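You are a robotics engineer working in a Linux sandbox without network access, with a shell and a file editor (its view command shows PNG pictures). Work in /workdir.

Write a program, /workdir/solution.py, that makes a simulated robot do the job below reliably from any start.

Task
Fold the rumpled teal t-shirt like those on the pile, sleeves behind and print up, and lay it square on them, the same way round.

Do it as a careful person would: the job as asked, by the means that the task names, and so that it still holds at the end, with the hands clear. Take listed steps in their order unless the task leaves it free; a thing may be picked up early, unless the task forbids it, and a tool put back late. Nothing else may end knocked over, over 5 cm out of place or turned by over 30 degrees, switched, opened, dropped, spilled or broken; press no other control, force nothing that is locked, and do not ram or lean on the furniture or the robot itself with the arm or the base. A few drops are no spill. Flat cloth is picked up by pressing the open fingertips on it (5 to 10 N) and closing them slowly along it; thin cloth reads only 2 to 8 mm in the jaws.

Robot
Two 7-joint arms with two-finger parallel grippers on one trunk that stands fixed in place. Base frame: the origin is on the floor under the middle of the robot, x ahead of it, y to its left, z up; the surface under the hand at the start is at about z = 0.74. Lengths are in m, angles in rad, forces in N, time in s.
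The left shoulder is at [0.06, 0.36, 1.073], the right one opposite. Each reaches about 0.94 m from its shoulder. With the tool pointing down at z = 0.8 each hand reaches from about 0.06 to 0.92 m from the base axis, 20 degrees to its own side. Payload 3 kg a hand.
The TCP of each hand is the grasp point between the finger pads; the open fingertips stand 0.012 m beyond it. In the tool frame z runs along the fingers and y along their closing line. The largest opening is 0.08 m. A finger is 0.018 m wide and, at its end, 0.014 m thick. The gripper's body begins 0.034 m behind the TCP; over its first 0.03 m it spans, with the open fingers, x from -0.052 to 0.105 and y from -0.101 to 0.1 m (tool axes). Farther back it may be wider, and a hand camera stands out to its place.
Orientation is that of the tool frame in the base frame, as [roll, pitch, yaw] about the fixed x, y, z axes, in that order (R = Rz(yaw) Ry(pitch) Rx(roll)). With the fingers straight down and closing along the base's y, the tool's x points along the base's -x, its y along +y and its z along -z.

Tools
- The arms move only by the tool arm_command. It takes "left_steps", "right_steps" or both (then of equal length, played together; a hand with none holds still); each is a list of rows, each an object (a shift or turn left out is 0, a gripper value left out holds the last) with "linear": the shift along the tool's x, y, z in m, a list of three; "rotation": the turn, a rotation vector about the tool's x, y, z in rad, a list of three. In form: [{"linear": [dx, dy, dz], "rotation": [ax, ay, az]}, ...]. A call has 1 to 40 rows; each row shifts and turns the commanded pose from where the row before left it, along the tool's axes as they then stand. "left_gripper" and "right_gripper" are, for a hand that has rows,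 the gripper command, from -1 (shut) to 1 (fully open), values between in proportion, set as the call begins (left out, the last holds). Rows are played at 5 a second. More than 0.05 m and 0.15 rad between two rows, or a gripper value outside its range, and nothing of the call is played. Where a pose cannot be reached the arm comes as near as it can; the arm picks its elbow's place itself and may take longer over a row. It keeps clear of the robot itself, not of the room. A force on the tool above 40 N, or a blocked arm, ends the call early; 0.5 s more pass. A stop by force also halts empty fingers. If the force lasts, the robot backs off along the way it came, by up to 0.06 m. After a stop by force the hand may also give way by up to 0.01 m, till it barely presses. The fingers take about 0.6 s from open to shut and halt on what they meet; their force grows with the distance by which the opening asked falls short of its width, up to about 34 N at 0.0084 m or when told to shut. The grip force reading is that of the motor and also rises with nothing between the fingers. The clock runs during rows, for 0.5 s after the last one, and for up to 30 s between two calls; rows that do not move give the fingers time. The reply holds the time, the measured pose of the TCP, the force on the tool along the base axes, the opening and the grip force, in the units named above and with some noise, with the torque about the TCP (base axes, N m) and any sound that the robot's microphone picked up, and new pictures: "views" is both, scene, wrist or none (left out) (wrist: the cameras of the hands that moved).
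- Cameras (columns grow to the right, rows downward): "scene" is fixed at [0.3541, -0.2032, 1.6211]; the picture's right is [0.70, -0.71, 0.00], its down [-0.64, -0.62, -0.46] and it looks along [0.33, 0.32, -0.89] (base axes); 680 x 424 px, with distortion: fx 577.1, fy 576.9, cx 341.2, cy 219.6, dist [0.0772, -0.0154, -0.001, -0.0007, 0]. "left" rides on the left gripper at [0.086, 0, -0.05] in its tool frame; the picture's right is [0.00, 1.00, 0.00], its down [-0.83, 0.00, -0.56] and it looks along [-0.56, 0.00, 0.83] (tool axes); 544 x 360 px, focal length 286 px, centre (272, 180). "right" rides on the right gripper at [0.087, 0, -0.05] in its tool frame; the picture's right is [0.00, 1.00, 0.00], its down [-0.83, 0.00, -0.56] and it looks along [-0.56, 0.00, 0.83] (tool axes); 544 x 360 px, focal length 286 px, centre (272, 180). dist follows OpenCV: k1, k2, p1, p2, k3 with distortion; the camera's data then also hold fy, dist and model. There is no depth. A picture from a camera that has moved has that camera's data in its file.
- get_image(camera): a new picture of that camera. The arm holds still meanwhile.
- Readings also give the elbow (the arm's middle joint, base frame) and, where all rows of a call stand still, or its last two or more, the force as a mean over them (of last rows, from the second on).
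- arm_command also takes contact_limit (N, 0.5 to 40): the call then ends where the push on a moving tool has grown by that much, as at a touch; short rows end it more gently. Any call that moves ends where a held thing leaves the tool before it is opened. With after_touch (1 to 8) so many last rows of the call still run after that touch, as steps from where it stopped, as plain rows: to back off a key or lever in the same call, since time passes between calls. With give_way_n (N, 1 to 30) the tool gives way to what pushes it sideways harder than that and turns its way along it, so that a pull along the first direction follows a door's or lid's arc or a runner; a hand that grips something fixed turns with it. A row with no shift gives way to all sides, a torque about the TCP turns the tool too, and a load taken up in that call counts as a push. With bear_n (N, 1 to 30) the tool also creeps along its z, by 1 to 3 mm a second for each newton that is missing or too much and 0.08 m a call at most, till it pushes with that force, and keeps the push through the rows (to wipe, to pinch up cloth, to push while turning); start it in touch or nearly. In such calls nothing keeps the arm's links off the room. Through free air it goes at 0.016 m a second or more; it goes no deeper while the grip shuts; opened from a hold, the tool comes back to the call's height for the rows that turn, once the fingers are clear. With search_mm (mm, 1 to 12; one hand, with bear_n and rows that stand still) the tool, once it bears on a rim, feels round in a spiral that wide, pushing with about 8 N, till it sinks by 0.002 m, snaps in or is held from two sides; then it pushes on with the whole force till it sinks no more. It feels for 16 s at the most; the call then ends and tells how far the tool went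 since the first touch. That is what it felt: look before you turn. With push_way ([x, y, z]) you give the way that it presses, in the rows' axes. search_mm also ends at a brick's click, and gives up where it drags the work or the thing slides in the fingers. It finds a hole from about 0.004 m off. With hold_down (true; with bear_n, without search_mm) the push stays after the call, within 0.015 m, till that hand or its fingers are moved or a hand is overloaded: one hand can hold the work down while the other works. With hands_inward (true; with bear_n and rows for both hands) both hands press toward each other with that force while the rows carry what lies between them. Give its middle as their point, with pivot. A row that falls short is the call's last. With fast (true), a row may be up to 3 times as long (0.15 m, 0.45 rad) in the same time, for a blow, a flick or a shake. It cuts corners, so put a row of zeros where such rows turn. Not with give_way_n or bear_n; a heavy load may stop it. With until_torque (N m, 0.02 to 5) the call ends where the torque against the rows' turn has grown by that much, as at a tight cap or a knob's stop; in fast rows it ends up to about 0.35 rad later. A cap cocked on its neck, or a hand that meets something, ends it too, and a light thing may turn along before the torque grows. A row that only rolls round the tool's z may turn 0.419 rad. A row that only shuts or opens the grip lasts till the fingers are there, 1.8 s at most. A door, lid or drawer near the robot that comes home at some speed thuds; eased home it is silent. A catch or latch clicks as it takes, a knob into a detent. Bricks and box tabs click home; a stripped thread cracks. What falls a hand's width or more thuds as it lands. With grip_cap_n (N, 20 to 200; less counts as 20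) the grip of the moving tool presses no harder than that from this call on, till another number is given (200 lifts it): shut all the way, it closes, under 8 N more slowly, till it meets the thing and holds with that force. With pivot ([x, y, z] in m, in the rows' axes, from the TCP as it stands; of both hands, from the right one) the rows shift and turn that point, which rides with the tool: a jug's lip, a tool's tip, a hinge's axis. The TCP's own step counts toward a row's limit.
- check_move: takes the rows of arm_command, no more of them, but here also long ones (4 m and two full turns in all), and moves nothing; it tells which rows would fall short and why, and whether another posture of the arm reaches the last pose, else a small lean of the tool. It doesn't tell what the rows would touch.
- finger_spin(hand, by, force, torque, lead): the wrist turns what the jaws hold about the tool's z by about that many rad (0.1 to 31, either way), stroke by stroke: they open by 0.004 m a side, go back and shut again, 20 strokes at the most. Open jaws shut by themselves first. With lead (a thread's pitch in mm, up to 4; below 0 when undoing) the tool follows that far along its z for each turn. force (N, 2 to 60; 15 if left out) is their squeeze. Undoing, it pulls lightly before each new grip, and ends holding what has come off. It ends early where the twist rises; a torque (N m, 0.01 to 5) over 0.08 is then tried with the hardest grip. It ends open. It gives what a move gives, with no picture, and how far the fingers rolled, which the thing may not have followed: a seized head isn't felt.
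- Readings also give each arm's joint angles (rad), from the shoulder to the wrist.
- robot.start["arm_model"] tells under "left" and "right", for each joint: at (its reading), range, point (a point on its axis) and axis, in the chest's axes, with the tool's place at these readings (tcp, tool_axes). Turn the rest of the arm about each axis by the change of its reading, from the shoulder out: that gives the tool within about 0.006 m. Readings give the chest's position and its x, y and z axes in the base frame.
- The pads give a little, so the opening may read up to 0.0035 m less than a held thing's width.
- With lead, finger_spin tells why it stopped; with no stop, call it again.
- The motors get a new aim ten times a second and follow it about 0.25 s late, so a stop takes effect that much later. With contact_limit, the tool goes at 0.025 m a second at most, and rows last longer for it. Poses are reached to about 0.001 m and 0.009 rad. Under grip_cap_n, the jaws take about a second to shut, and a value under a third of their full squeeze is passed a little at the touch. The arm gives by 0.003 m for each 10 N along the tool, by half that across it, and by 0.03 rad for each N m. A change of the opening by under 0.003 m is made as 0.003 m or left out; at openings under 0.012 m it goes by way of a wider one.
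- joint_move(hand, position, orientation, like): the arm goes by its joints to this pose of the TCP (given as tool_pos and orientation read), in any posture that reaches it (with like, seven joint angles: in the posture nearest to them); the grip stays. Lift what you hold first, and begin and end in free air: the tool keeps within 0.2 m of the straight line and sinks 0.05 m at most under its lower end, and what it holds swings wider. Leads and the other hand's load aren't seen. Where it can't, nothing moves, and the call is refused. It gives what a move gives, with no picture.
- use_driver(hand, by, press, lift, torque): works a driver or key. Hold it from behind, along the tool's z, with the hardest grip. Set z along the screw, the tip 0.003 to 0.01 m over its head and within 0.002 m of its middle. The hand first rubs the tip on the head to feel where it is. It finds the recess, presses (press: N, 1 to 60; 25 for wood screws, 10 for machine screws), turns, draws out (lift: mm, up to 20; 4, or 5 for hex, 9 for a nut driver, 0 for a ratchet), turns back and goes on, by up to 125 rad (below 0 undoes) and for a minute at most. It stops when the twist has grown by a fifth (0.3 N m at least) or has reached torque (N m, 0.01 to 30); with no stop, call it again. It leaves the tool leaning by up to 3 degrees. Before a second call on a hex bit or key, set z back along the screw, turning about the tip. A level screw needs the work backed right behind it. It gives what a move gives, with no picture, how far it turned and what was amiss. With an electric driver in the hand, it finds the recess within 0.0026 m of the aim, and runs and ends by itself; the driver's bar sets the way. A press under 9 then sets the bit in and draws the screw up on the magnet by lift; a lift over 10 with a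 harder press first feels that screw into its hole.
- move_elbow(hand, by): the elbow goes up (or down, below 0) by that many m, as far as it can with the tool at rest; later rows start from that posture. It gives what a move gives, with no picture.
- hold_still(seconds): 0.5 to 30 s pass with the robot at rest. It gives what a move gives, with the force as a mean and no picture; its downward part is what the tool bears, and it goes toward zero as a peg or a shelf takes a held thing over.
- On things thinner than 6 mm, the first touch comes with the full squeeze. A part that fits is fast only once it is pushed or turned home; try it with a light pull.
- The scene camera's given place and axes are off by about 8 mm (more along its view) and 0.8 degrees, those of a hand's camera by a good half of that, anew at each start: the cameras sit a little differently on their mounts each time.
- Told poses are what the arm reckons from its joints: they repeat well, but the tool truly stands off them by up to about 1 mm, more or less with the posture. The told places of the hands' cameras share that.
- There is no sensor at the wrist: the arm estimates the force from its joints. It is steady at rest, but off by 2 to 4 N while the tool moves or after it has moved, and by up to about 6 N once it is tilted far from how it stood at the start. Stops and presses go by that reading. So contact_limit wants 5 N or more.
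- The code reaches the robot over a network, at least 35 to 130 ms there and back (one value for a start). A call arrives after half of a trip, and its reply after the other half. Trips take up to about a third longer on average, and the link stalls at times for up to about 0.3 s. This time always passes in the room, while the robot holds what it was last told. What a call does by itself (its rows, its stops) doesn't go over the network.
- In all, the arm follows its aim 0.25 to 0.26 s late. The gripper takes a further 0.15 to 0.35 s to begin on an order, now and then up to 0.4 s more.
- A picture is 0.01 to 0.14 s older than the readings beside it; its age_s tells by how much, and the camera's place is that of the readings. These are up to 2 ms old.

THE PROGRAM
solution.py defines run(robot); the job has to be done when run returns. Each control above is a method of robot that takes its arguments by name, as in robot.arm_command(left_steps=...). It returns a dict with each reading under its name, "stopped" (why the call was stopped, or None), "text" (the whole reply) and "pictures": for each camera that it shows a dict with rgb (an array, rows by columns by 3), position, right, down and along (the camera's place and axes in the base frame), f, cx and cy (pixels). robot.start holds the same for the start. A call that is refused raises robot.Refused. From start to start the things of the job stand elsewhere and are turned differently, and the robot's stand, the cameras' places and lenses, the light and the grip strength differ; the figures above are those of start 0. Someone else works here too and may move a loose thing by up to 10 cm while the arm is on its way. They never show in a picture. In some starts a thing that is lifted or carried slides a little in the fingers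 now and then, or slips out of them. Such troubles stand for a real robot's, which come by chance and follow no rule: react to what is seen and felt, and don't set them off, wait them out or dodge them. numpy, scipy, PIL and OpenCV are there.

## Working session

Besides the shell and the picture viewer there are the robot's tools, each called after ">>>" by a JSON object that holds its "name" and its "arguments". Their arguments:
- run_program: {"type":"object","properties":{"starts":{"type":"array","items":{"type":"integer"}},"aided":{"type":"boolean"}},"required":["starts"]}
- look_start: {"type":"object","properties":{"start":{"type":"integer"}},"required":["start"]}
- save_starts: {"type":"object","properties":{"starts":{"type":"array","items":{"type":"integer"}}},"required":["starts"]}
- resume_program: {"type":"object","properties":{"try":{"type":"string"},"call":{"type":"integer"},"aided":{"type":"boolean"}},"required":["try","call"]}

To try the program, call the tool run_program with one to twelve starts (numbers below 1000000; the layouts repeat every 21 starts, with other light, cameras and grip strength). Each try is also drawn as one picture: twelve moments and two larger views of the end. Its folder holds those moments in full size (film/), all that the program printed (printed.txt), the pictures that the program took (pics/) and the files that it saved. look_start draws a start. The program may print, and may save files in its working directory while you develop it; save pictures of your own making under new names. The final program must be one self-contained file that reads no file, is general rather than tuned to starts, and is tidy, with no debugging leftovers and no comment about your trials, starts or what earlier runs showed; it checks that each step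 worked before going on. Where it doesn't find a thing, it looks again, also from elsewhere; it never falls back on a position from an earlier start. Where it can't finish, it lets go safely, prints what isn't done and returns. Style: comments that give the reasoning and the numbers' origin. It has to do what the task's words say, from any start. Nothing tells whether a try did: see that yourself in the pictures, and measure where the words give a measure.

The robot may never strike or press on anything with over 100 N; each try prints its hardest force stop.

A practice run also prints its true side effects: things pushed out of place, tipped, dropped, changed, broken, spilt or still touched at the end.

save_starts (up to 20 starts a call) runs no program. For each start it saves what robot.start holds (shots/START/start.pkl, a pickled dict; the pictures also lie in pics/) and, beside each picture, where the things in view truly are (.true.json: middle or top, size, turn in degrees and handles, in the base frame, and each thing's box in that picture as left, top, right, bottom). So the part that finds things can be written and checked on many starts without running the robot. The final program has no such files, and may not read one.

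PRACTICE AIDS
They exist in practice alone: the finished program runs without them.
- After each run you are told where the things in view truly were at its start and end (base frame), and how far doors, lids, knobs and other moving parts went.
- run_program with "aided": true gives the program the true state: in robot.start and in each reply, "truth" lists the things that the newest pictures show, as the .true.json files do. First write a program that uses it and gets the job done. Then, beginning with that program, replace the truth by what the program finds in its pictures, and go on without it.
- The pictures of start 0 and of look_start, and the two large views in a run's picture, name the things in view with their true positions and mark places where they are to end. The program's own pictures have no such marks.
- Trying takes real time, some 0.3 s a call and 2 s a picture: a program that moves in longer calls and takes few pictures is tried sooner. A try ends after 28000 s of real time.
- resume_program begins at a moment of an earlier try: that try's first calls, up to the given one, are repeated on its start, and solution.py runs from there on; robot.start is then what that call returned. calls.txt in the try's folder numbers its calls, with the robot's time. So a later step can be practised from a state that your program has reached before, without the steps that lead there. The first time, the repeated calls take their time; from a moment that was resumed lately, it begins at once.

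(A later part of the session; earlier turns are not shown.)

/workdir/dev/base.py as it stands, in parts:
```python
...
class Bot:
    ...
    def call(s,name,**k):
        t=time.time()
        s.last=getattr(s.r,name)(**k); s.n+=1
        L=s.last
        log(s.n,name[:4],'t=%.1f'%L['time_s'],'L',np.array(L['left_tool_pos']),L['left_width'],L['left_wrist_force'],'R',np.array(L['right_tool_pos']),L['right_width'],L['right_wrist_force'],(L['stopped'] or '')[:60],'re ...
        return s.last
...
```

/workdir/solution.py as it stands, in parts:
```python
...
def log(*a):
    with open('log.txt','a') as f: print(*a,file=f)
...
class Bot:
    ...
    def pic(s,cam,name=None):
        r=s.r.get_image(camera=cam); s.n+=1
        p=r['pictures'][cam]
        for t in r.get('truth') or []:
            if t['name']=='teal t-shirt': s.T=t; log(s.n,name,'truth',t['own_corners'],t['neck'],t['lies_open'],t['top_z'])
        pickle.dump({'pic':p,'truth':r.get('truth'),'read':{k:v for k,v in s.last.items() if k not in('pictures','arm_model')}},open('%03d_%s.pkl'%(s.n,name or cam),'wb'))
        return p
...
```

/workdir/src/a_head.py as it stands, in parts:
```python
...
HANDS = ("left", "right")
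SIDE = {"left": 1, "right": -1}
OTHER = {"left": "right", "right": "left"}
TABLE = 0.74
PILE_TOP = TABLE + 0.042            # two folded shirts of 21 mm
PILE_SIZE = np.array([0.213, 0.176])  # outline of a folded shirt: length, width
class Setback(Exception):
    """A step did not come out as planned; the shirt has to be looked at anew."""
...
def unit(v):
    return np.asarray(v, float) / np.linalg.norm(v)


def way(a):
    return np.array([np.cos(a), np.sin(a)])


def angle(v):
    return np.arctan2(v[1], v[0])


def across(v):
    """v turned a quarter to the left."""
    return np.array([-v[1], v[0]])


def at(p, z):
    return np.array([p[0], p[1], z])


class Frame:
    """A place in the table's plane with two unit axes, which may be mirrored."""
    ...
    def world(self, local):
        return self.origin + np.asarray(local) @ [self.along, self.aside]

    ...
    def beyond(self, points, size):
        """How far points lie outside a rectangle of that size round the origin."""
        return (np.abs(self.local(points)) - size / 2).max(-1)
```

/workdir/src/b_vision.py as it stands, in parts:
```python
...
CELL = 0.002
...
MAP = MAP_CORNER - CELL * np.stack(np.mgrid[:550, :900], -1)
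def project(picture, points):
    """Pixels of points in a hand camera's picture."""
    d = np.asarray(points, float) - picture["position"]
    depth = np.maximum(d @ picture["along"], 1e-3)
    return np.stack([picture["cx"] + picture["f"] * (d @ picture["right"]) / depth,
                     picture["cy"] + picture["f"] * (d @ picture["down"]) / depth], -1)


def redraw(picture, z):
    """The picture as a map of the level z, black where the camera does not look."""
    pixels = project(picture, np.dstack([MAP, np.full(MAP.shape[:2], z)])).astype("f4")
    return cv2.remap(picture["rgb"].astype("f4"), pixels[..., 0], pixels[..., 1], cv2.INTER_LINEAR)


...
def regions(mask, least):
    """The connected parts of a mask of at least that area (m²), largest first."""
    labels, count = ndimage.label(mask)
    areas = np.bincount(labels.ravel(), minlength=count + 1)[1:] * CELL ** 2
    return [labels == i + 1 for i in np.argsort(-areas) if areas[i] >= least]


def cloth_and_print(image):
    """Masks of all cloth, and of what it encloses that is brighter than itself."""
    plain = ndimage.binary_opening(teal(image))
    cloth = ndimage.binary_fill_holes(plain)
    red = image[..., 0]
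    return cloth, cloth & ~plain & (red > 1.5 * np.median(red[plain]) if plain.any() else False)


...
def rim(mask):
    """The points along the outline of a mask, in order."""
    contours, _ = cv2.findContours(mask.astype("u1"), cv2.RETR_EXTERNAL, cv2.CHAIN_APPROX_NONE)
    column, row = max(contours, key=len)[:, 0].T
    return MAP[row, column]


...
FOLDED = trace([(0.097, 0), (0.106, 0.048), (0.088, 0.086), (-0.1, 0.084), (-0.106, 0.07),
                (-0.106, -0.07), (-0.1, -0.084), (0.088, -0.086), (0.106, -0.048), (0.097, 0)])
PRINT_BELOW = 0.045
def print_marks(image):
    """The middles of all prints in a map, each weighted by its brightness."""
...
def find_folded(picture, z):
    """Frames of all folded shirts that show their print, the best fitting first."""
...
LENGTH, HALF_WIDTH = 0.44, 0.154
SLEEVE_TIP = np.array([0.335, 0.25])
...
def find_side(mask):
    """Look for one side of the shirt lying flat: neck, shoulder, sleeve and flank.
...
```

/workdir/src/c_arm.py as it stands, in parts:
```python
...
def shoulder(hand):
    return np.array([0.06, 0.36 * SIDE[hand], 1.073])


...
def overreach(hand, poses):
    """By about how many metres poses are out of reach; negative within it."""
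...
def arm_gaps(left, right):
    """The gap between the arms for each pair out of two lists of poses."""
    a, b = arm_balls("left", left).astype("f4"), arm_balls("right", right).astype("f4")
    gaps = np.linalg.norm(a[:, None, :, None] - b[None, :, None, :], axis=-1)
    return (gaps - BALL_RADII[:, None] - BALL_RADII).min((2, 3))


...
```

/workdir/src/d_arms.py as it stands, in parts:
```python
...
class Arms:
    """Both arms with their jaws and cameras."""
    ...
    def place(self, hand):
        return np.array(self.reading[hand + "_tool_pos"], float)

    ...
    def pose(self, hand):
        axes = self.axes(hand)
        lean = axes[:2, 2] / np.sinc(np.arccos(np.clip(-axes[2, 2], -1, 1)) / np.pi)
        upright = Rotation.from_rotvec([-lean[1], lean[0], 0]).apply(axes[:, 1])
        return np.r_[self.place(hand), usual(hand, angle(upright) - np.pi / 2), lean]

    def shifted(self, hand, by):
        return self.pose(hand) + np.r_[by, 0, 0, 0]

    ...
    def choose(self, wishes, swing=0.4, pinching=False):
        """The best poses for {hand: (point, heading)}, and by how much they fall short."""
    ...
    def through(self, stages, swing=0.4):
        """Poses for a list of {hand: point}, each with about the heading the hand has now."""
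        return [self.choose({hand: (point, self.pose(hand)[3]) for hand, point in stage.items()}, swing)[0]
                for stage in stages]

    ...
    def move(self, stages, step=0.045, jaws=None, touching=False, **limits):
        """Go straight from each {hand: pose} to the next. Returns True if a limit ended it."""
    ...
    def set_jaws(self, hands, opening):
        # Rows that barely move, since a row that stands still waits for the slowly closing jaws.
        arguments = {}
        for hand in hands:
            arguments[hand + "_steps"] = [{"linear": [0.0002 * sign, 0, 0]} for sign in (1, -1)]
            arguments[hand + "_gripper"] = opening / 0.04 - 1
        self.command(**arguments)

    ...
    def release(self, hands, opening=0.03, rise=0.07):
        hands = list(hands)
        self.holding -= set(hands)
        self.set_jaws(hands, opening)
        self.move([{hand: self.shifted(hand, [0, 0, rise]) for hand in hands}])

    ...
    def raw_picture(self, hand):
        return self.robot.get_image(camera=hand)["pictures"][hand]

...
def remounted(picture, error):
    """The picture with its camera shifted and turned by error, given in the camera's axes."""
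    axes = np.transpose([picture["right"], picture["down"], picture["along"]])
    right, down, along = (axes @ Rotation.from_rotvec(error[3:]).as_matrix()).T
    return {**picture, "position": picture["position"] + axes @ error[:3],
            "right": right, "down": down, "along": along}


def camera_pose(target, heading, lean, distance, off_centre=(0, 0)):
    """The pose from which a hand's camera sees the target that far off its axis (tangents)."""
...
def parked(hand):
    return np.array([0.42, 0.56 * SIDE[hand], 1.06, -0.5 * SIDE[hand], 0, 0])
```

```bash
cd /workdir/src && cat > e_job.py <<'E'
# ---------------------------------------------------------------- the job

WIDTH = 0.18                 # of the folded shirt, like the pile's
FOLD_LINE = WIDTH / 2        # from the shirt's middle line
LOW = TABLE + 0.024          # height of a hand that lets go of cloth just above the table
INWARDS = {hand: -SIDE[hand] * np.pi / 2 for hand in HANDS}


def tip(points, direction):
    """Where to pinch the corner of the cloth that stands out farthest in a direction."""
    reach = points @ direction
    end = points[reach > reach.max() - 0.004]
    end = end[np.linalg.norm(end - end.mean(0), axis=1).argmin()]
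    near = points[np.linalg.norm(points - end, axis=1) < 0.04]
    return end + 0.014 * unit(near.mean(0) - end)


def by_hand(a, b):
    """Give the point farther to the left to the left hand."""
    return dict(zip(HANDS, sorted((a, b), key=lambda p: -p[1])))


class Job:
    def __init__(self, robot):
        self.arms = Arms(robot)
        self.edge = None     # x of the table's near edge
        self.bench = None    # middle of the line along which the shirt's near side is laid
        self.tries = 0

    # -- looking

    def viewpoint(self, hand, target, distance, headings=(0, -0.4, -0.8, -1.2)):
        """The reachable pose that looks most nearly straight down on a target."""
        poses = np.array([camera_pose(at(target, TABLE), heading * SIDE[hand], lean, distance)
                          for heading in headings for lean in (-0.45, -0.3, -0.15, 0, 0.15)])
        return poses[np.maximum(overreach(hand, poses), -0.005).argmin()]

    def survey(self):
        """Find the pile and the table's edge, and learn how the cameras sit."""
        arms = self.arms
        for x, y in ((0.46, 0.27), (0.55, 0.2), (0.42, 0.45)):
            arms.move([{hand: np.array([x, y * SIDE[hand], 1.28, 0, -0.35, 0]) for hand in HANDS}], jaws=0.08)
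            pictures = [arms.picture(hand) for hand in HANDS]
            piles = [pile for picture in pictures[::-1] for pile in find_folded(picture, PILE_TOP - 0.005)]
            if piles:
                break
        else:
            raise Setback("no pile of folded shirts is in sight")
        arms.pile = piles[0]
        for hand in HANDS[::-1]:
            self.calibrate(hand)
        left = remounted(pictures[0], arms.mount_error["left"])
        # The floor is less than half as bright as the table.
        red = np.median(redraw(left, TABLE)[:, np.abs(MAP[0, :, 1] - y) < 0.2, 0], axis=1)
        xs = MAP[:, 0, 0]
        self.edge = xs[(xs < 0.62) & (red < 0.5 * np.median(red[np.abs(xs - 0.7) < 0.1]))].max()
        self.choose_bench()

    def calibrate(self, hand):
        """Find a camera's error on its mount from the pile's print, seen in six different ways.

        Uncorrected it puts things up to 2 cm off, more than a pinch at an edge allows."""
        arms = self.arms
        mark = at(arms.pile.world((-PRINT_BELOW, 0)), PILE_TOP - 0.005)
        outwards = angle(mark - shoulder(hand))
        arms.move([{OTHER[hand]: parked(OTHER[hand])}])
        pictures, pixels = [], []
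        for turn, right, down, wish in ((-0.9, 0.55, -0.3, 0.35), (-0.5, -0.55, 0.05, 0.5), (0, 0, 0.3, 0.6),
                                        (0.7, -0.55, -0.3, 0.3), (1.5, 0.55, 0.05, 0.55), (2.6, 0, -0.35, 0.45)):
            ways = sorted(itertools.product(np.arange(0.25, 0.7, 0.05), (-0.45, -0.2, 0, 0.2, 0.4)),
                          key=lambda w: abs(w[0] - wish) + 0.1 * abs(w[1]))
            poses = np.array([camera_pose(mark, outwards - SIDE[hand] * turn, lean, distance,
                                          (right * SIDE[hand], down)) for distance, lean in ways])
            free = ((overreach(hand, poses) < -0.005) & (poses[:, 2] > 0.93) & (poses[:, 0] > 0.36)
                    & (arm_gaps(*[poses if h == hand else parked(h)[None] for h in HANDS]).ravel() > 0.1))
            if not free.any():
                continue
            arms.move([{hand: poses[free.argmax()]}])
            picture = arms.raw_picture(hand)
            marks = [m for m in print_marks(redraw(picture, mark[2])) if np.linalg.norm(m - mark[:2]) < 0.05]
            if marks:
                pictures.append(picture)
                pixels.append(project(picture, at(marks[0], mark[2])))

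        def misfit(x):
            seen = [project(remounted(p, x[:6]), mark + x[6:]) - pixel for p, pixel in zip(pictures, pixels)]
            # Pixels are good to 0.5; the mounts to 4 mm and 0.4 degrees along each axis.
            return np.r_[np.ravel(seen) / 0.5, x / np.repeat([0.004, 0.007, 0.05], 3)]

        fit = least_squares(misfit, np.zeros(9), loss="soft_l1", f_scale=2, x_scale=0.005)
        arms.mount_error[hand] = fit.x[:6]
        note("cal", hand, len(pixels), fit.fun.round(1), (mark + fit.x[6:]).round(4))

    def choose_bench(self):
        """Work along the table's near edge, as nearly in front of the robot as the pile allows."""
        pile_left = self.arms.pile.world(FOLDED)[:, 1].max()
        y = max(0.06, pile_left + LENGTH / 2 + 0.09)
        # Tool down, a hand works well no nearer than 0.33 m to its shoulder.
        room = np.sqrt(max(0.33 ** 2 - (y + LENGTH / 2 - shoulder("left")[1]) ** 2, 0))
        self.bench = np.array([max(self.edge + 0.035, shoulder("left")[0] + room), y])

    def shirt_in(self, picture, z=TABLE + 0.003):
        """Masks of the shirt and of its print, without the pile."""
        cloth, ink = cloth_and_print(redraw(picture, z))
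        eye = picture["position"]
        for level in (z, PILE_TOP):
            cloth &= self.arms.pile.beyond(eye[:2] + (MAP - eye[:2]) * (eye[2] - level) / (eye[2] - z),
                                           PILE_SIZE) > 0.016
        found = regions(ndimage.binary_opening(cloth, iterations=2), 0.004)
        if not found:
            raise Setback("the shirt is not in sight")
        return found[0], found[0] & ink

    def look(self, target=None, z=TABLE + 0.003, name=""):
        """With the hands clear, look at the pile again and at the shirt."""
        arms = self.arms
        target = self.bench + [0.16, 0] if target is None else target
        views = {"left": self.viewpoint("left", target, 0.54),
                 "right": self.viewpoint("right", arms.pile.origin - [0, 0.1], 0.42)}
        if arm_gaps(views["left"][None], views["right"][None]) < 0.06:
            views["right"] = parked("right")
        arms.move([views], jaws=0.08)
        for pile in find_folded(arms.picture("right"), PILE_TOP - 0.005):
            if np.linalg.norm(pile.origin - arms.pile.origin) < 0.13:
                arms.pile = pile
                break
        return self.shirt_in(arms.picture("left"), z)

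    # -- spreading the shirt out

    def pinch_heap(self, mask):
        """Pinch the slimmest corner of the heap that a hand can reach. Returns that hand."""
        points, choices = MAP[mask], []
        for a in np.arange(0, 2 * np.pi, np.pi / 12):
            point = tip(points, way(a))
            bulk = np.mean(np.linalg.norm(points - point, axis=1) < 0.04) * len(points) * CELL ** 2
            if point[0] < self.edge + 0.015 or self.arms.pile.beyond(point, PILE_SIZE) < 0.05:
                continue
            for hand in HANDS:
                if self.arms.choose({hand: (at(point, TABLE), a)}, 0.8, True)[1] == 0:
                    choices.append((bulk + 0.0005 * (hand == "right"), hand, point, a))
                    break
        if not choices:
            raise Setback("no corner of the shirt can be reached")
        choices.sort(key=lambda c: c[0])
        _, hand, point, a = choices[3 * self.tries % len(choices)]  # another one for each new try
        self.tries += 1
        self.arms.move([{OTHER[hand]: parked(OTHER[hand])}])
        self.arms.pinch({hand: (point, a)}, swing=0.8, clear=0.1)
        return hand

    def pinch_lowest(self, holder):
        """Let the shirt hang from one hand, trail it out, and pinch its far end with the other."""
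        arms, free, side = self.arms, OTHER[holder], SIDE[holder]
        spot = np.array([max(self.bench[0] + 0.1, self.edge + 0.13), self.bench[1] - 0.05])
        # It hangs 0.55 m long at most; the hand ends far enough off to drag its end straight.
        top = at(spot - [0, 0.1 * side], TABLE + 0.56)
        while arms.choose({holder: (top, INWARDS[holder] / 2)})[1] > 0:
            top[1] += 0.02 * side
        path = [arms.place(holder) + [0, 0, 0.18], top, at(top + [0, 0.47 * side, 0], TABLE + 0.2)]
        stages = [arms.choose({holder: (point, INWARDS[holder] / 2)})[0] for point in path]
        stages[0][free] = parked(free)
        arms.move(stages)
        arms.move([{free: self.viewpoint(free, [top[0] + 0.02, top[1] - 0.03 * side], 0.38)}], jaws=0.08)
        points = MAP[self.shirt_in(arms.picture(free))[0]]
        arms.pinch({free: (tip(points, [0, -side]), INWARDS[free] * 0.8)})
        return free

    def lay(self, span, drop, x):
        """Stretch the held shirt to span, let it hang by drop, and drag it flat towards the robot."""
        arms = self.arms

        def pair(ahead, height, apart):
            return {hand: np.array([ahead, self.bench[1] + SIDE[hand] * apart / 2, height]) for hand in HANDS}

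        # Its lower end touches down 8 cm too far out, so that the last stretch smooths it.
        far = x + drop + 0.08
        while arms.choose({h: (p, arms.pose(h)[3]) for h, p in pair(far, TABLE + drop, span).items()})[1] > 0:
            far -= 0.01
        apart = min(span - 0.02, np.linalg.norm(arms.place("left") - arms.place("right")))
        rise = max(arms.place(hand)[2] for hand in HANDS)
        lifted = {hand: at(arms.place(hand), max(rise, TABLE + 0.12)) for hand in HANDS}
        arms.move(arms.through([lifted, pair(far - 0.03, TABLE + drop + 0.05, apart)]))
        arms.move([{hand: arms.shifted(hand, [0, SIDE[hand] * (span - apart) / 2, 0]) for hand in HANDS}],
                  step=0.005, contact_limit=8)
        span = np.linalg.norm(arms.place("left") - arms.place("right"))
        note("span", apart, span, arms.reading["left_wrist_force"], arms.reading["right_wrist_force"])
        arms.move(arms.through([pair(far, TABLE + drop + 0.02, span), pair(far - 0.08, TABLE + drop - 0.06, span),
                                pair(x + 0.08, TABLE + 0.07, span), pair(x, LOW, span)]))
        arms.release(HANDS)

    def lay_diagonal(self):
        self.lay(0.495, 0.33, self.bench[0] + 0.01)

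    def shake_out(self, mask):
        """From any heap, get hold of a hem corner and the opposite shoulder, and lay it down.

        Whatever is held, the end that hangs lowest is a corner; the end that hangs lowest from
        that corner lies diagonally opposite."""
        first = self.pinch_heap(mask)
        second = self.pinch_lowest(first)
        self.arms.release([first], opening=0.08, rise=0.05)
        self.pinch_lowest(second)
        self.lay_diagonal()

    def retake_diagonal(self, mask):
        """Laid by its shoulder, the sleeve stands out beside it: lay it again by the sleeve's tip."""
        points = MAP[mask]
        heights = {side: np.ptp(points[side * points[:, 1] > (side * points[:, 1]).max() - 0.07, 0])
                   for side in (1, -1)}
        side = max(heights, key=heights.get)  # the hem corner is the pointed end
        grips = by_hand(tip(points, way(side * 0.95)), tip(points, way(-side * 1.7)))
        self.arms.pinch({hand: (grips[hand], INWARDS[hand] * 0.8) for hand in HANDS})
        self.lay_diagonal()

    def turn_over(self, mask, yoke, flank):
        """Lift the flat side at both ends of its fold line and lay the shirt down turned over.

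        The sleeve and flank outside that line come to lie on top, and the other side falls open."""
        if flank:
            hem = flank.world((0.016, FOLD_LINE))
        else:
            points = MAP[mask]
            points = points[np.linalg.norm(points - yoke.world((0, HALF_WIDTH)), axis=1) < 0.09]
            hem = tip(points, unit(yoke.aside - 1.2 * yoke.along))
        grips = by_hand(hem, yoke.world((0.403, FOLD_LINE)))
        line = angle(grips["left"] - grips["right"]) - np.pi / 2
        self.arms.pinch({hand: (grips[hand], line + INWARDS[hand]) for hand in HANDS}, swing=0.4 * (not flank))
        self.lay(0.395, FOLD_LINE + SLEEVE_TIP[1], self.bench[0])

    def near_fold(self, mask, yoke, flank):
        """The shirt's frame, and how far off its middle line the folded side is at hem and shoulder."""
        shirt = Frame(flank.origin, angle(yoke.world((LENGTH, 0)) - flank.origin), yoke.mirror)
        along, aside = shirt.local(rim(mask)).T
        edge = (aside < 0) & (along > 0.03) & (along < 0.39)
        line = np.polyfit(along[edge], aside[edge], 1)
        return shirt, np.polyval(line, [0, 0.42]), np.abs(np.polyval(line, along[edge]) - aside[edge]).max()

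    def spread(self):
        """Get the shirt flat on its print, with its near side folded in."""
        last = None
        for _ in range(9):
            mask, ink = self.look(name="spread")
            (yoke, yoke_gaps), (flank, flank_gaps) = find_side(mask)
            off = np.linalg.norm(flank.world((0, HALF_WIDTH)) - yoke.world((0, HALF_WIDTH)))
            note("fit", np.abs(yoke_gaps).max(), np.abs(flank_gaps).max(), off, ink.sum() * CELL ** 2)
            if np.abs(yoke_gaps).max() > 0.012:
                if last == "shaken":
                    self.retake_diagonal(mask)
                    last = "retaken"
                else:
                    self.shake_out(mask)
                    last = "shaken"
                continue
            if np.abs(flank_gaps).max() > 0.012 or off > 0.05:
                flank = None
            elif last == "turned" and ink.sum() * CELL ** 2 < 0.0003:
                shirt, ends, bulge = self.near_fold(mask, yoke, flank)
                note("near", ends, bulge)
                if np.abs(ends + FOLD_LINE).max() < 0.02 and bulge < 0.015:
                    return yoke, flank, shirt, ends
            self.turn_over(mask, yoke, flank)
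            last = "turned"
        raise Setback("the shirt would not lie flat")

    # -- folding

    def fold(self, line, normal, height, arch=0.7):
        """Carry what the hands hold over a line in an arch, to its mirror image."""
        arms = self.arms
        held = {hand: arms.place(hand) for hand in arms.holding}
        out = {hand: (p[:2] - line) @ normal for hand, p in held.items()}
        stages = [{hand: at(p[:2] - normal * out[hand] * (1 - np.cos(a)),
                            p[2] + (height - p[2]) * a / np.pi + arch * abs(out[hand]) * np.sin(a))
                   for hand, p in held.items()} for a in np.linspace(0, np.pi, 6)[1:]]
        arms.move(arms.through(stages), step=0.03)

    def fold_far_side(self, yoke, flank, shirt, ends):
        hem, top = shirt.world([(0, ends[0] + WIDTH), (0.42, ends[1] + WIDTH)])
        grips = by_hand(flank.world((0.016, HALF_WIDTH - 0.014)), yoke.world(SLEEVE_TIP - (0.008, 0.02)))
        line = angle(grips["left"] - grips["right"]) - np.pi / 2
        self.arms.pinch({hand: (grips[hand], line + INWARDS[hand]) for hand in HANDS}, swing=0.8)
        self.fold(hem, across(unit(top - hem)), LOW + 0.004)
        self.arms.release(HANDS)

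    def measure(self, mask, towards):
        """The frame and size of the rectangle round a mask, with its first axis about towards."""
        outline = rim(mask)
        headings = angle(towards) + np.arange(-0.5, 0.5, 0.01)
        heading = min(headings, key=lambda a: np.ptp(Frame((0, 0), a).local(outline), axis=0).prod())
        local = Frame((0, 0), heading).local(outline)
        middle = Frame((0, 0), heading).world((local.min(0) + local.max(0)) / 2)
        size = np.ptp(local, axis=0)
        return Frame(middle, heading), size, mask.sum() * CELL ** 2 / size.prod()

    def put_down(self):
        """After a setback, lay whatever is still held in the middle of the bench and let go."""
        arms = self.arms
        for hand in sorted(arms.holding, key=lambda h: arms.place(h)[2]):
            if len(arms.holding) == 1 and arms.place(hand)[2] > TABLE + 0.08:
                spot = self.bench + [0.2, 0]
                arms.move([{OTHER[hand]: parked(OTHER[hand])}])
                arms.move(arms.through([{hand: at(spot, max(arms.place(hand)[2], TABLE + 0.4))},
                                        {hand: at(spot + [0, 0.1 * SIDE[hand]], TABLE + 0.1)}]))
            arms.release([hand], opening=0.06, rise=0.04)
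        arms.set_jaws(HANDS, 0.06)
        arms.move([{hand: arms.shifted(hand, [0, 0, max(0, 0.92 - arms.place(hand)[2])]) for hand in HANDS}])


E
cat > z_dev.py <<'E'
import pickle,time,os,sys,traceback
np.set_printoptions(precision=3,suppress=True,linewidth=220)
def note(*a):
    with open('log.txt','a') as f: print(*[round(float(x),4) if isinstance(x,(float,np.floating)) else x for x in a],file=f)
class Tap:
    def __init__(s,r): s.r=r;s.start=r.start;s.n=0;s.Refused=r.Refused;s.truth=None;s.t=0
    def arm_command(s,**k):
        t=time.time();L=s.r.arm_command(**k);s.n+=1;s.t=L['time_s']
        who=[f.name for f in traceback.extract_stack() if f.name not in('arm_command','command','move','run','<module>')][-2:]
        note(s.n,'t=%.1f'%L['time_s'],'/'.join(who),*[x for h in HANDS if h+'_steps' in k for x in (h[0].upper(),np.array(L[h+'_tool_pos']),'w%.1f'%(1000*L[h+'_width']),'g%.0f'%L[h+'_finger_force'],'fz%.0f'%L[h+'_wrist_force'][2])],(L['stopped'] or '')[:110],'r%.0f'%(time.time()-t))
        return L
    def get_image(s,**k):
        L=s.r.get_image(**k);s.n+=1;s.truth=L.get('truth');return L
_pic=Arms.picture
def picture(s,hand):
    p=_pic(s,hand);st=[f.name for f in traceback.extract_stack()]
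    name=[n for n in st if n not in('look','picture','<listcomp>')][-1]
    c=s.job.bench+[0.16,0] if s.job.bench is not None else (0.6,0.1)
    if hand=='right' and 'look' in st: c=s.pile.origin
    s.file='%03d_%s_%s.pkl'%(s.robot.n,name,hand[0]);s.D={'pic':p,'truth':s.robot.truth,'centre':c,'marks':[],'pile':s.pile and (s.pile.origin,s.pile.heading)}
    pickle.dump(s.D,open(s.file,'wb'));return p
Arms.picture=picture
_pinch=Arms.pinch
def pinch(s,wishes,*a,**k):
    if hasattr(s,'D'): s.D['marks']+=[w[0] for w in wishes.values()];pickle.dump(s.D,open(s.file,'wb'))
    try: return _pinch(s,wishes,*a,**k)
    finally: note('   pose',*[s.pose(h)[3:] for h in wishes])
Arms.pinch=pinch
def begin(robot):
    job=Job(Tap(robot));job.arms.job=job;note(os.getcwd());return job
E
cat > x1.py <<'E'
def half(job,toward,mode):
    arms=job.arms
    mask,ink=job.look()
    F,size,fill=job.measure(mask,toward);note('strip',size,fill,ink.sum())
    L=size[0];s=1 if mode==0 else -1
    inset=0.035 if s==1 else 0.016
    if mode<2:
        G=[F.world((s*(L/2-inset),v*(size[1]/2-0.022))) for v in (1,-1)]
        opts=[dict(zip(HANDS,g)) for g in (G,G[::-1])]
        tgt=lambda p:p-2*F.along*(F.local(p)[0])
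        W=min(opts,key=lambda g:sum(arms.choose({h:(at(f(p),TABLE),F.heading+np.pi/2) for h,p in g.items()},0.8,True)[1] for f in (lambda p:p,tgt))+0.002*s*(g['left']-g['right'])@F.aside)
        W={h:(p,F.heading+np.pi/2) for h,p in W.items()}
        P=arms.choose({h:(at(p,TABLE),a) for h,(p,a) in W.items()},0.8,True)[0]
        arms.move([{h:P[h]+[0,0.14*SIDE[h],0.14,0,0,0] for h in HANDS}])
        arms.pinch(W,swing=0.8)
    else:
        p=F.world((s*(L/2-inset),0));h='left' if p[1]>job.bench[1] else 'right'
        arms.move([{OTHER[h]:parked(OTHER[h])}])
        arms.pinch({h:(p,F.heading+np.pi/2)},swing=0.2)
    job.fold(F.world((-0.008,0)),F.along,LOW+0.012,arch=0.8 if mode!=3 else 0.4)
    arms.release(list(arms.holding))
    arms.move([{h:arms.shifted(h,[0,0.12*SIDE[h],0.05]) for h in HANDS}])
    mask,ink=job.look(z=TABLE+0.012)
    F,size,fill=job.measure(mask,toward);note('packet',size,fill,ink.sum())
def run(robot):
    job=begin(robot);c=[t for t in robot.start['truth'] if t['name']=='teal t-shirt'][0]['centre']
    v={665:0,576:1,543:2,517:3,570:4,679:5,685:6,644:7,582:8,584:9,622:10,660:11}[int(round(c[0]*1000))]
    try:
        job.survey();note('edge',job.edge,'bench',job.bench)
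        for i in range(3):
            try:
                S=job.spread();break
            except Setback as e:
                note('SETBACK',e);job.put_down()
                if job.arms.robot.t>200: return
        job.fold_far_side(*S)
        half(job,S[2].along,v%4)
    except Exception:
        note(traceback.format_exc())
E
cat > mk.sh <<'E'
#!/bin/bash
cd /workdir/src; cat a_head.py b_vision.py c_arm.py d_arms.py e_job.py "$@" > ../solution.py
E
chmod +x mk.sh; sed -i 's/for _ in range(9):/for _ in range(6):/' e_job.py; ./mk.sh z_dev.py x1.py
cat > /workdir/fake.py <<'E'
"""dry run: kinematic fake robot, pictures re-rendered from a flat map"""
import sys,os,pickle,glob,time
os.makedirs('/tmp/fk',exist_ok=True);os.chdir('/tmp/fk');os.system('rm -f *')
exec(open('/workdir/solution.py').read())
class Fake:
    class Refused(Exception): pass
    def __init__(s,st,seq):
        s.start=pickle.load(open('/workdir/shots/%d/start.pkl'%st,'rb'));s.L=dict(s.start);s.seq=seq;s.k=0
        s.base=[pickle.load(open('/workdir/runs/006_start%d/%s.pkl'%(st,n),'rb')) for n in ('sr','sl')]
        s.start['truth']=s.base[0]['truth']+s.base[1]['truth']
    def arm_command(s,**k):
        L=s.L=dict(s.L);L['stopped']=None
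        for h in HANDS:
            p=np.array(L[h+'_tool_pos']);R=Rotation.from_euler('xyz',L[h+'_orientation'])
            assert len(k.get(h+'_steps',[]))<=40
            for r in k.get(h+'_steps',[]):
                assert np.linalg.norm(r['linear'])<=0.05 and np.linalg.norm(r.get('rotation',[0]))<=0.15
                p=p+R.apply(r['linear']);R=R*Rotation.from_rotvec(r.get('rotation',[0,0,0]))
            L[h+'_tool_pos']=p;L[h+'_orientation']=R.as_euler('xyz')
            if h+'_gripper' in k: L[h+'_width']=max(0.003,(k[h+'_gripper']+1)*0.04)
        L['time_s']+=0.5+0.2*max(len(k.get(h+'_steps',[])) for h in HANDS);return L
    def get_image(s,camera):
        R=Rotation.from_euler('xyz',s.L[camera+'_orientation']);p=dict(position=np.array(s.L[camera+'_tool_pos'])+R.apply([0.086,0,-0.05]),right=R.apply([0,1,0]),down=R.apply(unit([-0.83,0,-0.56])),along=R.apply(unit([-0.56,0,0.83])),f=286,cx=272,cy=180)
        v,u=np.mgrid[:360,:544];d=p['along']+((u-272)/286)[...,None]*p['right']+((v-180)/286)[...,None]*p['down']
        P=p['position']+d*((0.777-p['position'][2])/np.minimum(d[...,2],-1e-3))[...,None]
        ims=[cv2.remap(b['pic']['rgb'],*np.moveaxis(project(b['pic'],P).astype('f4'),-1,0),1) for b in s.base]
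        p['rgb']=np.where(ims[0].any(-1,keepdims=True)&(P[...,1:2]<0.15),ims[0],ims[1]);return {'pictures':{camera:p}}
run(Fake(int(sys.argv[1]),[]));os.system('cut -c1-200 log.txt|head -%s'%sys.argv[2])
E
cd /workdir; time python3 fake.py 0 62
```

```text
/tmp/fk
1 t=2.1 survey L [0.46 0.27 1.28] w80.0 g0 fz0 R [ 0.46 -0.27  1.28] w80.0 g0 fz0  r0
4 t=4.4 survey/calibrate L [0.42 0.56 1.06] w80.0 g0 fz0  r0
5 t=6.7 survey/calibrate R [ 0.719 -0.203  1.023] w80.0 g0 fz0  r0
7 t=9.2 survey/calibrate R [ 0.401 -0.491  1.107] w80.0 g0 fz0  r0
9 t=10.7 survey/calibrate R [ 0.407 -0.333  1.239] w80.0 g0 fz0  r0
11 t=13.0 survey/calibrate R [ 0.706 -0.413  0.98 ] w80.0 g0 fz0  r0
13 t=15.3 survey/calibrate R [ 0.364 -0.497  1.078] w80.0 g0 fz0  r0
15 t=17.6 survey/calibrate R [ 0.629 -0.331  1.162] w80.0 g0 fz0  r0
cal right 6 [-0.  -0.   0.  -0.  -0.  -0.  -0.   0.   0.   0.   0.  -0.  -0.   0.   0.   0.   0.   0.   0.2 -0.  -0. ] [ 0.616 -0.32   0.777]
17 t=21.7 survey/calibrate R [ 0.42 -0.56  1.06] w80.0 g0 fz0  r0
18 t=25.0 survey/calibrate L [ 0.533 -0.028  1.078] w80.0 g0 fz0  r0
20 t=26.3 survey/calibrate L [ 0.367 -0.023  1.107] w80.0 g0 fz0  r0
22 t=29.2 survey/calibrate L [0.573 0.014 1.113] w80.0 g0 fz0  r0
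24 t=31.7 survey/calibrate L [ 0.47  -0.269  1.136] w80.0 g0 fz0  r0
cal left 4 [ 0.   0.  -0.  -0.   0.   0.  -0.  -0.  -0.   0.   0.   0.  -0.   0.   0.2 -0.   0. ] [ 0.616 -0.32   0.777]
edge 0.438 bench [0.473 0.081]
26 t=38.0 spread/look L [0.544 0.081 1.184] w80.0 g0 fz0 R [ 0.644 -0.424  1.073] w80.0 g0 fz0  r0
fit 0.0808 0.0897 0.2634 0.0
29 t=39.7 shake_out/pinch_heap R [ 0.42 -0.56  1.06] w80.0 g0 fz0  r0
30 t=43.2 pinch/pinch L [ 0.692 -0.134  0.754] w30.0 g0 fz0  r0
31 t=44.1 pinch/set_jaws L [ 0.692 -0.134  0.754] w13.0 g0 fz0  r0
32 t=45.0 pinch/set_jaws L [ 0.692 -0.134  0.754] w3.0 g0 fz0  r0
   pose [-1.047  0.1   -0.173]
33 t=51.1 shake_out/pinch_lowest L [0.573 0.401 0.94 ] w3.0 g0 fz0 R [ 0.42 -0.56  1.06] w80.0 g0 fz0  r0
34 t=53.8 shake_out/pinch_lowest R [ 0.594 -0.099  1.034] w80.0 g0 fz0  r0
36 t=57.5 pinch/pinch R [ 0.685 -0.124  0.752] w30.0 g0 fz0  r0
37 t=58.4 pinch/set_jaws R [ 0.685 -0.124  0.752] w13.0 g0 fz0  r0
38 t=59.3 pinch/set_jaws R [ 0.685 -0.124  0.752] w3.0 g0 fz0  r0
   pose [ 1.257 -0.    -0.   ]
39 t=60.2 release/set_jaws L [0.573 0.401 0.94 ] w80.0 g0 fz0  r0
40 t=61.1 shake_out/release L [0.573 0.401 0.99 ] w80.0 g0 fz0  r0
41 t=67.8 shake_out/pinch_lowest L [0.42 0.56 1.06] w80.0 g0 fz0 R [ 0.573 -0.339  0.94 ] w3.0 g0 fz0  r0
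42 t=70.3 shake_out/pinch_lowest L [0.594 0.161 1.034] w80.0 g0 fz0  r0
44 t=74.0 pinch/pinch L [0.672 0.042 0.752] w30.0 g0 fz0  r0
45 t=74.9 pinch/set_jaws L [0.672 0.042 0.752] w13.0 g0 fz0  r0
46 t=75.8 pinch/set_jaws L [0.672 0.042 0.752] w3.0 g0 fz0  r0
   pose [-1.257 -0.    -0.   ]
47 t=79.1 lay_diagonal/lay L [0.863 0.299 1.12 ] w3.0 g0 fz0 R [ 0.863 -0.137  1.12 ] w3.0 g0 fz0  r0
48 t=80.8 lay_diagonal/lay L [0.863 0.329 1.12 ] w3.0 g0 fz0 R [ 0.863 -0.166  1.12 ] w3.0 g0 fz0  r0
span 0.4361 0.495 [0.0, 0.0, 0.0] [0.0, 0.0, 0.0]
49 t=85.1 lay_diagonal/lay L [0.483 0.329 0.764] w3.0 g0 fz0 R [ 0.483 -0.166  0.764] w3.0 g0 fz0  r0
50 t=86.0 release/set_jaws L [0.483 0.329 0.764] w30.0 g0 fz0 R [ 0.483 -0.166  0.764] w30.0 g0 fz0  r0
51 t=86.9 lay/release L [0.483 0.329 0.834] w30.0 g0 fz0 R [ 0.483 -0.166  0.834] w30.0 g0 fz0  r0
52 t=89.6 spread/look L [0.544 0.081 1.184] w80.0 g0 fz0 R [ 0.644 -0.424  1.073] w80.0 g0 fz0  r0
fit 0.0808 0.0897 0.2634 0.0
55 t=93.3 pinch/pinch L [0.687 0.05  0.752] w30.0 g0 fz0 R [ 0.683 -0.136  0.752] w30.0 g0 fz0  r0
56 t=94.2 pinch/set_jaws L [0.687 0.05  0.752] w13.0 g0 fz0 R [ 0.683 -0.136  0.752] w13.0 g0 fz0  r0
57 t=95.1 pinch/set_jaws L [0.687 0.05  0.752] w3.0 g0 fz0 R [ 0.683 -0.136  0.752] w3.0 g0 fz0  r0
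   pose [-1.257 -0.    -0.   ] [ 1.257 -0.     0.   ]
58 t=97.8 lay_diagonal/lay L [0.863 0.174 1.12 ] w3.0 g0 fz0 R [ 0.863 -0.012  1.12 ] w3.0 g0 fz0  r0
59 t=104.5 lay_diagonal/lay L [0.863 0.329 1.12 ] w3.0 g0 fz0 R [ 0.863 -0.166  1.12 ] w3.0 g0 fz0  r0
span 0.1864 0.495 [0.0, 0.0, 0.0] [0.0, 0.0, 0.0]
60 t=108.4 lay_diagonal/lay L [0.483 0.329 0.764] w3.0 g0 fz0 R [ 0.483 -0.166  0.764] w3.0 g0 fz0  r0
61 t=109.3 release/set_jaws L [0.483 0.329 0.764] w30.0 g0 fz0 R [ 0.483 -0.166  0.764] w30.0 g0 fz0  r0
62 t=110.2 lay/release L [0.483 0.329 0.834] w30.0 g0 fz0 R [ 0.483 -0.166  0.834] w30.0 g0 fz0  r0
63 t=112.9 spread/look L [0.544 0.081 1.184] w80.0 g0 fz0 R [ 0.644 -0.424  1.073] w80.0 g0 fz0  r0
fit 0.0808 0.0897 0.2634 0.0
66 t=114.6 shake_out/pinch_heap R [ 0.42 -0.56  1.06] w80.0 g0 fz0  r0
67 t=117.7 pinch/pinch L [0.588 0.021 0.753] w30.0 g0 fz0  r0
68 t=118.6 pinch/set_jaws L [0.588 0.021 0.753] w13.0 g0 fz0  r0
69 t=119.5 pinch/set_jaws L [0.588 0.021 0.753] w3.0 g0 fz0  r0
real	0m11.343s
user	0m10.727s
sys	0m0.978s
```

>>> {"name": "run_program", "arguments": {"starts": [2,10,12,6,17,18,0,9,3,7,11,1], "aided": true}}

```text
start 2: the program ran to its end; ended at 359 s after 139 calls; force stops 0; side effects: none; picture: runs/011_start2/film.png
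truly, at the start (base frame, m): teal t-shirt middle [0.665, -0.011, 0.768], its own corners (two of the hem, then the upper outer ends) [[0.6, -0.014, 0.742], [0.655, -0.088, 0.742], [0.692, -0.104, 0.741], [0.597, 0.053, 0.741]], the middle of its top edge [0.767, 0.001, 0.742], 20% lying open; folded teal t-shirt middle [0.662, -0.359, 0.771], turned -98.0 degrees; folded teal t-shirt middle [0.672, -0.363, 0.75], turned -101.0 degrees
truly, at the end (base frame, m): teal t-shirt middle [0.562, 0.023, 0.746], its own corners (two of the hem, then the upper outer ends) [[0.483, 0.261, 0.748], [0.696, 0.213, 0.742], [0.678, -0.085, 0.741], [0.584, -0.028, 0.75]], the middle of its top edge [0.52, -0.162, 0.742], 73% lying open; folded teal t-shirt middle [0.662, -0.359, 0.771], turned -98.0 degrees; folded teal t-shirt middle [0.672, -0.363, 0.75], turned -101.0 degrees

start 10: the program ran to its end; ended at 375 s after 152 calls; force stops 0; side effects: none; picture: runs/011_start10/film.png
truly, at the start (base frame, m): teal t-shirt middle [0.576, -0.038, 0.768], its own corners (two of the hem, then the upper outer ends) [[0.511, -0.044, 0.742], [0.57, -0.115, 0.742], [0.608, -0.129, 0.741], [0.505, 0.023, 0.741]], the middle of its top edge [0.677, -0.02, 0.742], 21% lying open; folded teal t-shirt middle [0.618, -0.418, 0.771], turned -90.0 degrees; folded teal t-shirt middle [0.628, -0.415, 0.75], turned -92.0 degrees
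truly, at the end (base frame, m): teal t-shirt middle [0.522, 0.099, 0.747], its own corners (two of the hem, then the upper outer ends) [[0.612, -0.106, 0.742], [0.388, -0.126, 0.751], [0.533, 0.161, 0.753], [0.671, 0.219, 0.741]], the middle of its top edge [0.495, 0.285, 0.742], 68% lying open; folded teal t-shirt middle [0.618, -0.418, 0.771], turned -90.0 degrees; folded teal t-shirt middle [0.628, -0.415, 0.75], turned -92.0 degrees

start 12: the program ran to its end; ended at 314 s after 121 calls; force stops 0; side effects: none; picture: runs/011_start12/film.png
truly, at the start (base frame, m): teal t-shirt middle [0.543, 0.0, 0.768], its own corners (two of the hem, then the upper outer ends) [[0.483, 0.026, 0.742], [0.499, -0.064, 0.742], [0.526, -0.095, 0.741], [0.51, 0.087, 0.741]], the middle of its top edge [0.639, -0.034, 0.742], 20% lying open; folded teal t-shirt middle [0.552, -0.331, 0.771], turned -90.0 degrees; folded teal t-shirt middle [0.562, -0.327, 0.75], turned -92.0 degrees
truly, at the end (base frame, m): teal t-shirt middle [0.488, 0.057, 0.744], its own corners (two of the hem, then the upper outer ends) [[0.61, 0.288, 0.742], [0.437, 0.271, 0.755], [0.513, -0.052, 0.753], [0.691, -0.034, 0.742]], the middle of its top edge [0.456, -0.14, 0.742], 74% lying open; folded teal t-shirt middle [0.552, -0.331, 0.771], turned -90.0 degrees; folded teal t-shirt middle [0.562, -0.327, 0.75], turned -92.0 degrees

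start 6: the program ran to its end; ended at 365 s after 134 calls; force stops 0; side effects: none; picture: runs/011_start6/film.png
truly, at the start (base frame, m): teal t-shirt middle [0.517, 0.002, 0.768], its own corners (two of the hem, then the upper outer ends) [[0.458, 0.031, 0.742], [0.47, -0.06, 0.742], [0.495, -0.092, 0.741], [0.489, 0.091, 0.741]], the middle of its top edge [0.611, -0.037, 0.742], 21% lying open; folded teal t-shirt middle [0.516, -0.425, 0.771], turned -108.0 degrees; folded teal t-shirt middle [0.525, -0.424, 0.75], turned -110.0 degrees
truly, at the end (base frame, m): teal t-shirt middle [0.476, 0.061, 0.746], its own corners (two of the hem, then the upper outer ends) [[0.69, 0.212, 0.742], [0.656, -0.105, 0.753], [0.384, -0.181, 0.752], [0.404, 0.301, 0.742]], the middle of its top edge [0.467, 0.055, 0.746], 70% lying open; folded teal t-shirt middle [0.516, -0.425, 0.771], turned -108.0 degrees; folded teal t-shirt middle [0.525, -0.424, 0.75], turned -110.0 degrees

start 17: the program ran to its end; ended at 250 s after 98 calls; force stops 0; side effects: crew tee is still touched; picture: runs/011_start17/film.png
truly, at the start (base frame, m): teal t-shirt middle [0.57, -0.16, 0.768], its own corners (two of the hem, then the upper outer ends) [[0.505, -0.151, 0.742], [0.545, -0.233, 0.742], [0.579, -0.256, 0.741], [0.515, -0.084, 0.741]], the middle of its top edge [0.672, -0.167, 0.742], 21% lying open; folded teal t-shirt middle [0.595, -0.428, 0.771], turned -74.0 degrees; folded teal t-shirt middle [0.605, -0.416, 0.75], turned -77.0 degrees
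truly, at the end (base frame, m): teal t-shirt middle [0.457, 0.083, 0.747], its own corners (two of the hem, then the upper outer ends) [[0.493, -0.135, 0.75], [0.421, -0.133, 0.746], [0.513, 0.19, 0.75], [0.411, 0.171, 0.765]], the middle of its top edge [0.445, 0.271, 0.742], 50% lying open

start 18: the program ran to its end; ended at 322 s after 121 calls; force stops 0; side effects: none; picture: runs/011_start18/film.png
truly, at the start (base frame, m): teal t-shirt middle [0.679, -0.076, 0.768], its own corners (two of the hem, then the upper outer ends) [[0.62, -0.047, 0.742], [0.633, -0.138, 0.742], [0.658, -0.17, 0.741], [0.65, 0.013, 0.741]], the middle of its top edge [0.774, -0.114, 0.742], 20% lying open; folded teal t-shirt middle [0.598, -0.38, 0.771], turned -84.0 degrees; folded teal t-shirt middle [0.61, -0.371, 0.75], turned -86.0 degrees
truly, at the end (base frame, m): teal t-shirt middle [0.571, 0.106, 0.745], its own corners (two of the hem, then the upper outer ends) [[0.461, -0.143, 0.743], [0.709, -0.079, 0.745], [0.774, 0.229, 0.746], [0.579, 0.159, 0.75]], the middle of its top edge [0.525, 0.296, 0.742], 78% lying open; folded teal t-shirt middle [0.598, -0.38, 0.771], turned -84.0 degrees; folded teal t-shirt middle [0.61, -0.371, 0.75], turned -86.0 degrees

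start 0: the program ran to its end; ended at 318 s after 123 calls; force stops 0; side effects: none; picture: runs/011_start0/film.png
truly, at the start (base frame, m): teal t-shirt middle [0.685, -0.023, 0.768], its own corners (two of the hem, then the upper outer ends) [[0.62, -0.014, 0.742], [0.66, -0.096, 0.742], [0.694, -0.119, 0.741], [0.63, 0.053, 0.741]], the middle of its top edge [0.786, -0.03, 0.742], 20% lying open; folded teal t-shirt middle [0.669, -0.326, 0.771], turned -98.0 degrees; folded teal t-shirt middle [0.679, -0.33, 0.75], turned -100.0 degrees
truly, at the end (base frame, m): teal t-shirt middle [0.565, 0.039, 0.746], its own corners (two of the hem, then the upper outer ends) [[0.67, 0.25, 0.746], [0.439, 0.234, 0.76], [0.568, -0.018, 0.753], [0.77, -0.085, 0.741]], the middle of its top edge [0.524, -0.161, 0.744], 76% lying open; folded teal t-shirt middle [0.669, -0.326, 0.771], turned -98.0 degrees; folded teal t-shirt middle [0.679, -0.33, 0.75], turned -100.0 degrees

start 9: the program ran to its end; ended at 416 s after 157 calls; force stops 0; side effects: none; picture: runs/011_start9/film.png
truly, at the start (base frame, m): teal t-shirt middle [0.644, -0.048, 0.768], its own corners (two of the hem, then the upper outer ends) [[0.588, -0.014, 0.742], [0.594, -0.106, 0.742], [0.617, -0.14, 0.741], [0.622, 0.043, 0.741]], the middle of its top edge [0.736, -0.093, 0.742], 21% lying open; folded teal t-shirt middle [0.677, -0.333, 0.771], turned -85.0 degrees; folded teal t-shirt middle [0.689, -0.326, 0.75], turned -88.0 degrees
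truly, at the end (base frame, m): teal t-shirt middle [0.494, 0.035, 0.748], its own corners (two of the hem, then the upper outer ends) [[0.423, 0.304, 0.752], [0.629, 0.087, 0.762], [0.482, -0.2, 0.75], [0.629, 0.143, 0.742]], the middle of its top edge [0.554, -0.101, 0.742], 48% lying open; folded teal t-shirt middle [0.677, -0.333, 0.771], turned -85.0 degrees; folded teal t-shirt middle [0.689, -0.326, 0.75], turned -88.0 degrees

start 3: the program ran to its end; ended at 372 s after 133 calls; force stops 0; side effects: none; picture: runs/011_start3/film.png
truly, at the start (base frame, m): teal t-shirt middle [0.582, 0.087, 0.768], its own corners (two of the hem, then the upper outer ends) [[0.517, 0.097, 0.742], [0.556, 0.014, 0.742], [0.59, -0.009, 0.741], [0.528, 0.163, 0.741]], the middle of its top edge [0.683, 0.079, 0.742], 20% lying open; folded teal t-shirt middle [0.531, -0.257, 0.771], turned -95.0 degrees; folded teal t-shirt middle [0.541, -0.259, 0.75], turned -98.0 degrees
truly, at the end (base frame, m): teal t-shirt middle [0.478, 0.259, 0.754], its own corners (two of the hem, then the upper outer ends) [[0.478, 0.333, 0.748], [0.44, 0.329, 0.746], [0.545, 0.294, 0.768], [0.552, 0.265, 0.753]], the middle of its top edge [0.485, 0.363, 0.744], 25% lying open; folded teal t-shirt middle [0.531, -0.257, 0.771], turned -95.0 degrees; folded teal t-shirt middle [0.541, -0.259, 0.75], turned -98.0 degrees

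start 7: the program ran to its end; ended at 337 s after 128 calls; force stops 0; side effects: none; picture: runs/011_start7/film.png
truly, at the start (base frame, m): teal t-shirt middle [0.584, -0.029, 0.768], its own corners (two of the hem, then the upper outer ends) [[0.534, 0.013, 0.742], [0.524, -0.078, 0.742], [0.54, -0.115, 0.741], [0.578, 0.064, 0.741]], the middle of its top edge [0.666, -0.089, 0.742], 21% lying open; folded teal t-shirt middle [0.634, -0.34, 0.771], turned -120.0 degrees; folded teal t-shirt middle [0.643, -0.337, 0.75], turned -122.0 degrees
truly, at the end (base frame, m): teal t-shirt middle [0.483, 0.172, 0.748], its own corners (two of the hem, then the upper outer ends) [[0.615, 0.149, 0.76], [0.504, 0.324, 0.747], [0.646, 0.289, 0.746], [0.427, -0.014, 0.774]], the middle of its top edge [0.567, 0.049, 0.742], 52% lying open; folded teal t-shirt middle [0.634, -0.34, 0.771], turned -120.0 degrees; folded teal t-shirt middle [0.643, -0.337, 0.75], turned -122.0 degrees

start 11: the program ran to its end; ended at 264 s after 108 calls; force stops 0; side effects: none; picture: runs/011_start11/film.png
truly, at the start (base frame, m): teal t-shirt middle [0.622, -0.077, 0.768], its own corners (two of the hem, then the upper outer ends) [[0.557, -0.065, 0.742], [0.594, -0.149, 0.742], [0.627, -0.173, 0.741], [0.57, 0.001, 0.741]], the middle of its top edge [0.723, -0.088, 0.742], 20% lying open; folded teal t-shirt middle [0.624, -0.315, 0.771], turned -115.0 degrees; folded teal t-shirt middle [0.633, -0.31, 0.75], turned -117.0 degrees
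truly, at the end (base frame, m): teal t-shirt middle [0.534, 0.152, 0.747], its own corners (two of the hem, then the upper outer ends) [[0.625, -0.058, 0.751], [0.505, -0.057, 0.744], [0.565, 0.262, 0.762], [0.692, 0.211, 0.741]], the middle of its top edge [0.483, 0.331, 0.742], 72% lying open; folded teal t-shirt middle [0.624, -0.315, 0.771], turned -115.0 degrees; folded teal t-shirt middle [0.633, -0.31, 0.75], turned -117.0 degrees

start 1: the program ran to its end; ended at 468 s after 177 calls; force stops 0; side effects: none; picture: runs/011_start1/film.png
truly, at the start (base frame, m): teal t-shirt middle [0.66, -0.145, 0.768], its own corners (two of the hem, then the upper outer ends) [[0.599, -0.121, 0.742], [0.619, -0.211, 0.742], [0.649, -0.239, 0.743], [0.624, -0.059, 0.741]], the middle of its top edge [0.757, -0.175, 0.742], 20% lying open; folded teal t-shirt middle [0.561, -0.347, 0.771], turned -80.0 degrees; folded teal t-shirt middle [0.572, -0.335, 0.75], turned -83.0 degrees
truly, at the end (base frame, m): teal t-shirt middle [0.523, 0.036, 0.747], its own corners (two of the hem, then the upper outer ends) [[0.739, -0.091, 0.749], [0.701, 0.222, 0.753], [0.395, 0.252, 0.741], [0.417, -0.193, 0.745]], the middle of its top edge [0.479, 0.03, 0.742], 73% lying open; folded teal t-shirt middle [0.561, -0.347, 0.771], turned -80.0 degrees; folded teal t-shirt middle [0.572, -0.335, 0.75], turned -83.0 degrees
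```

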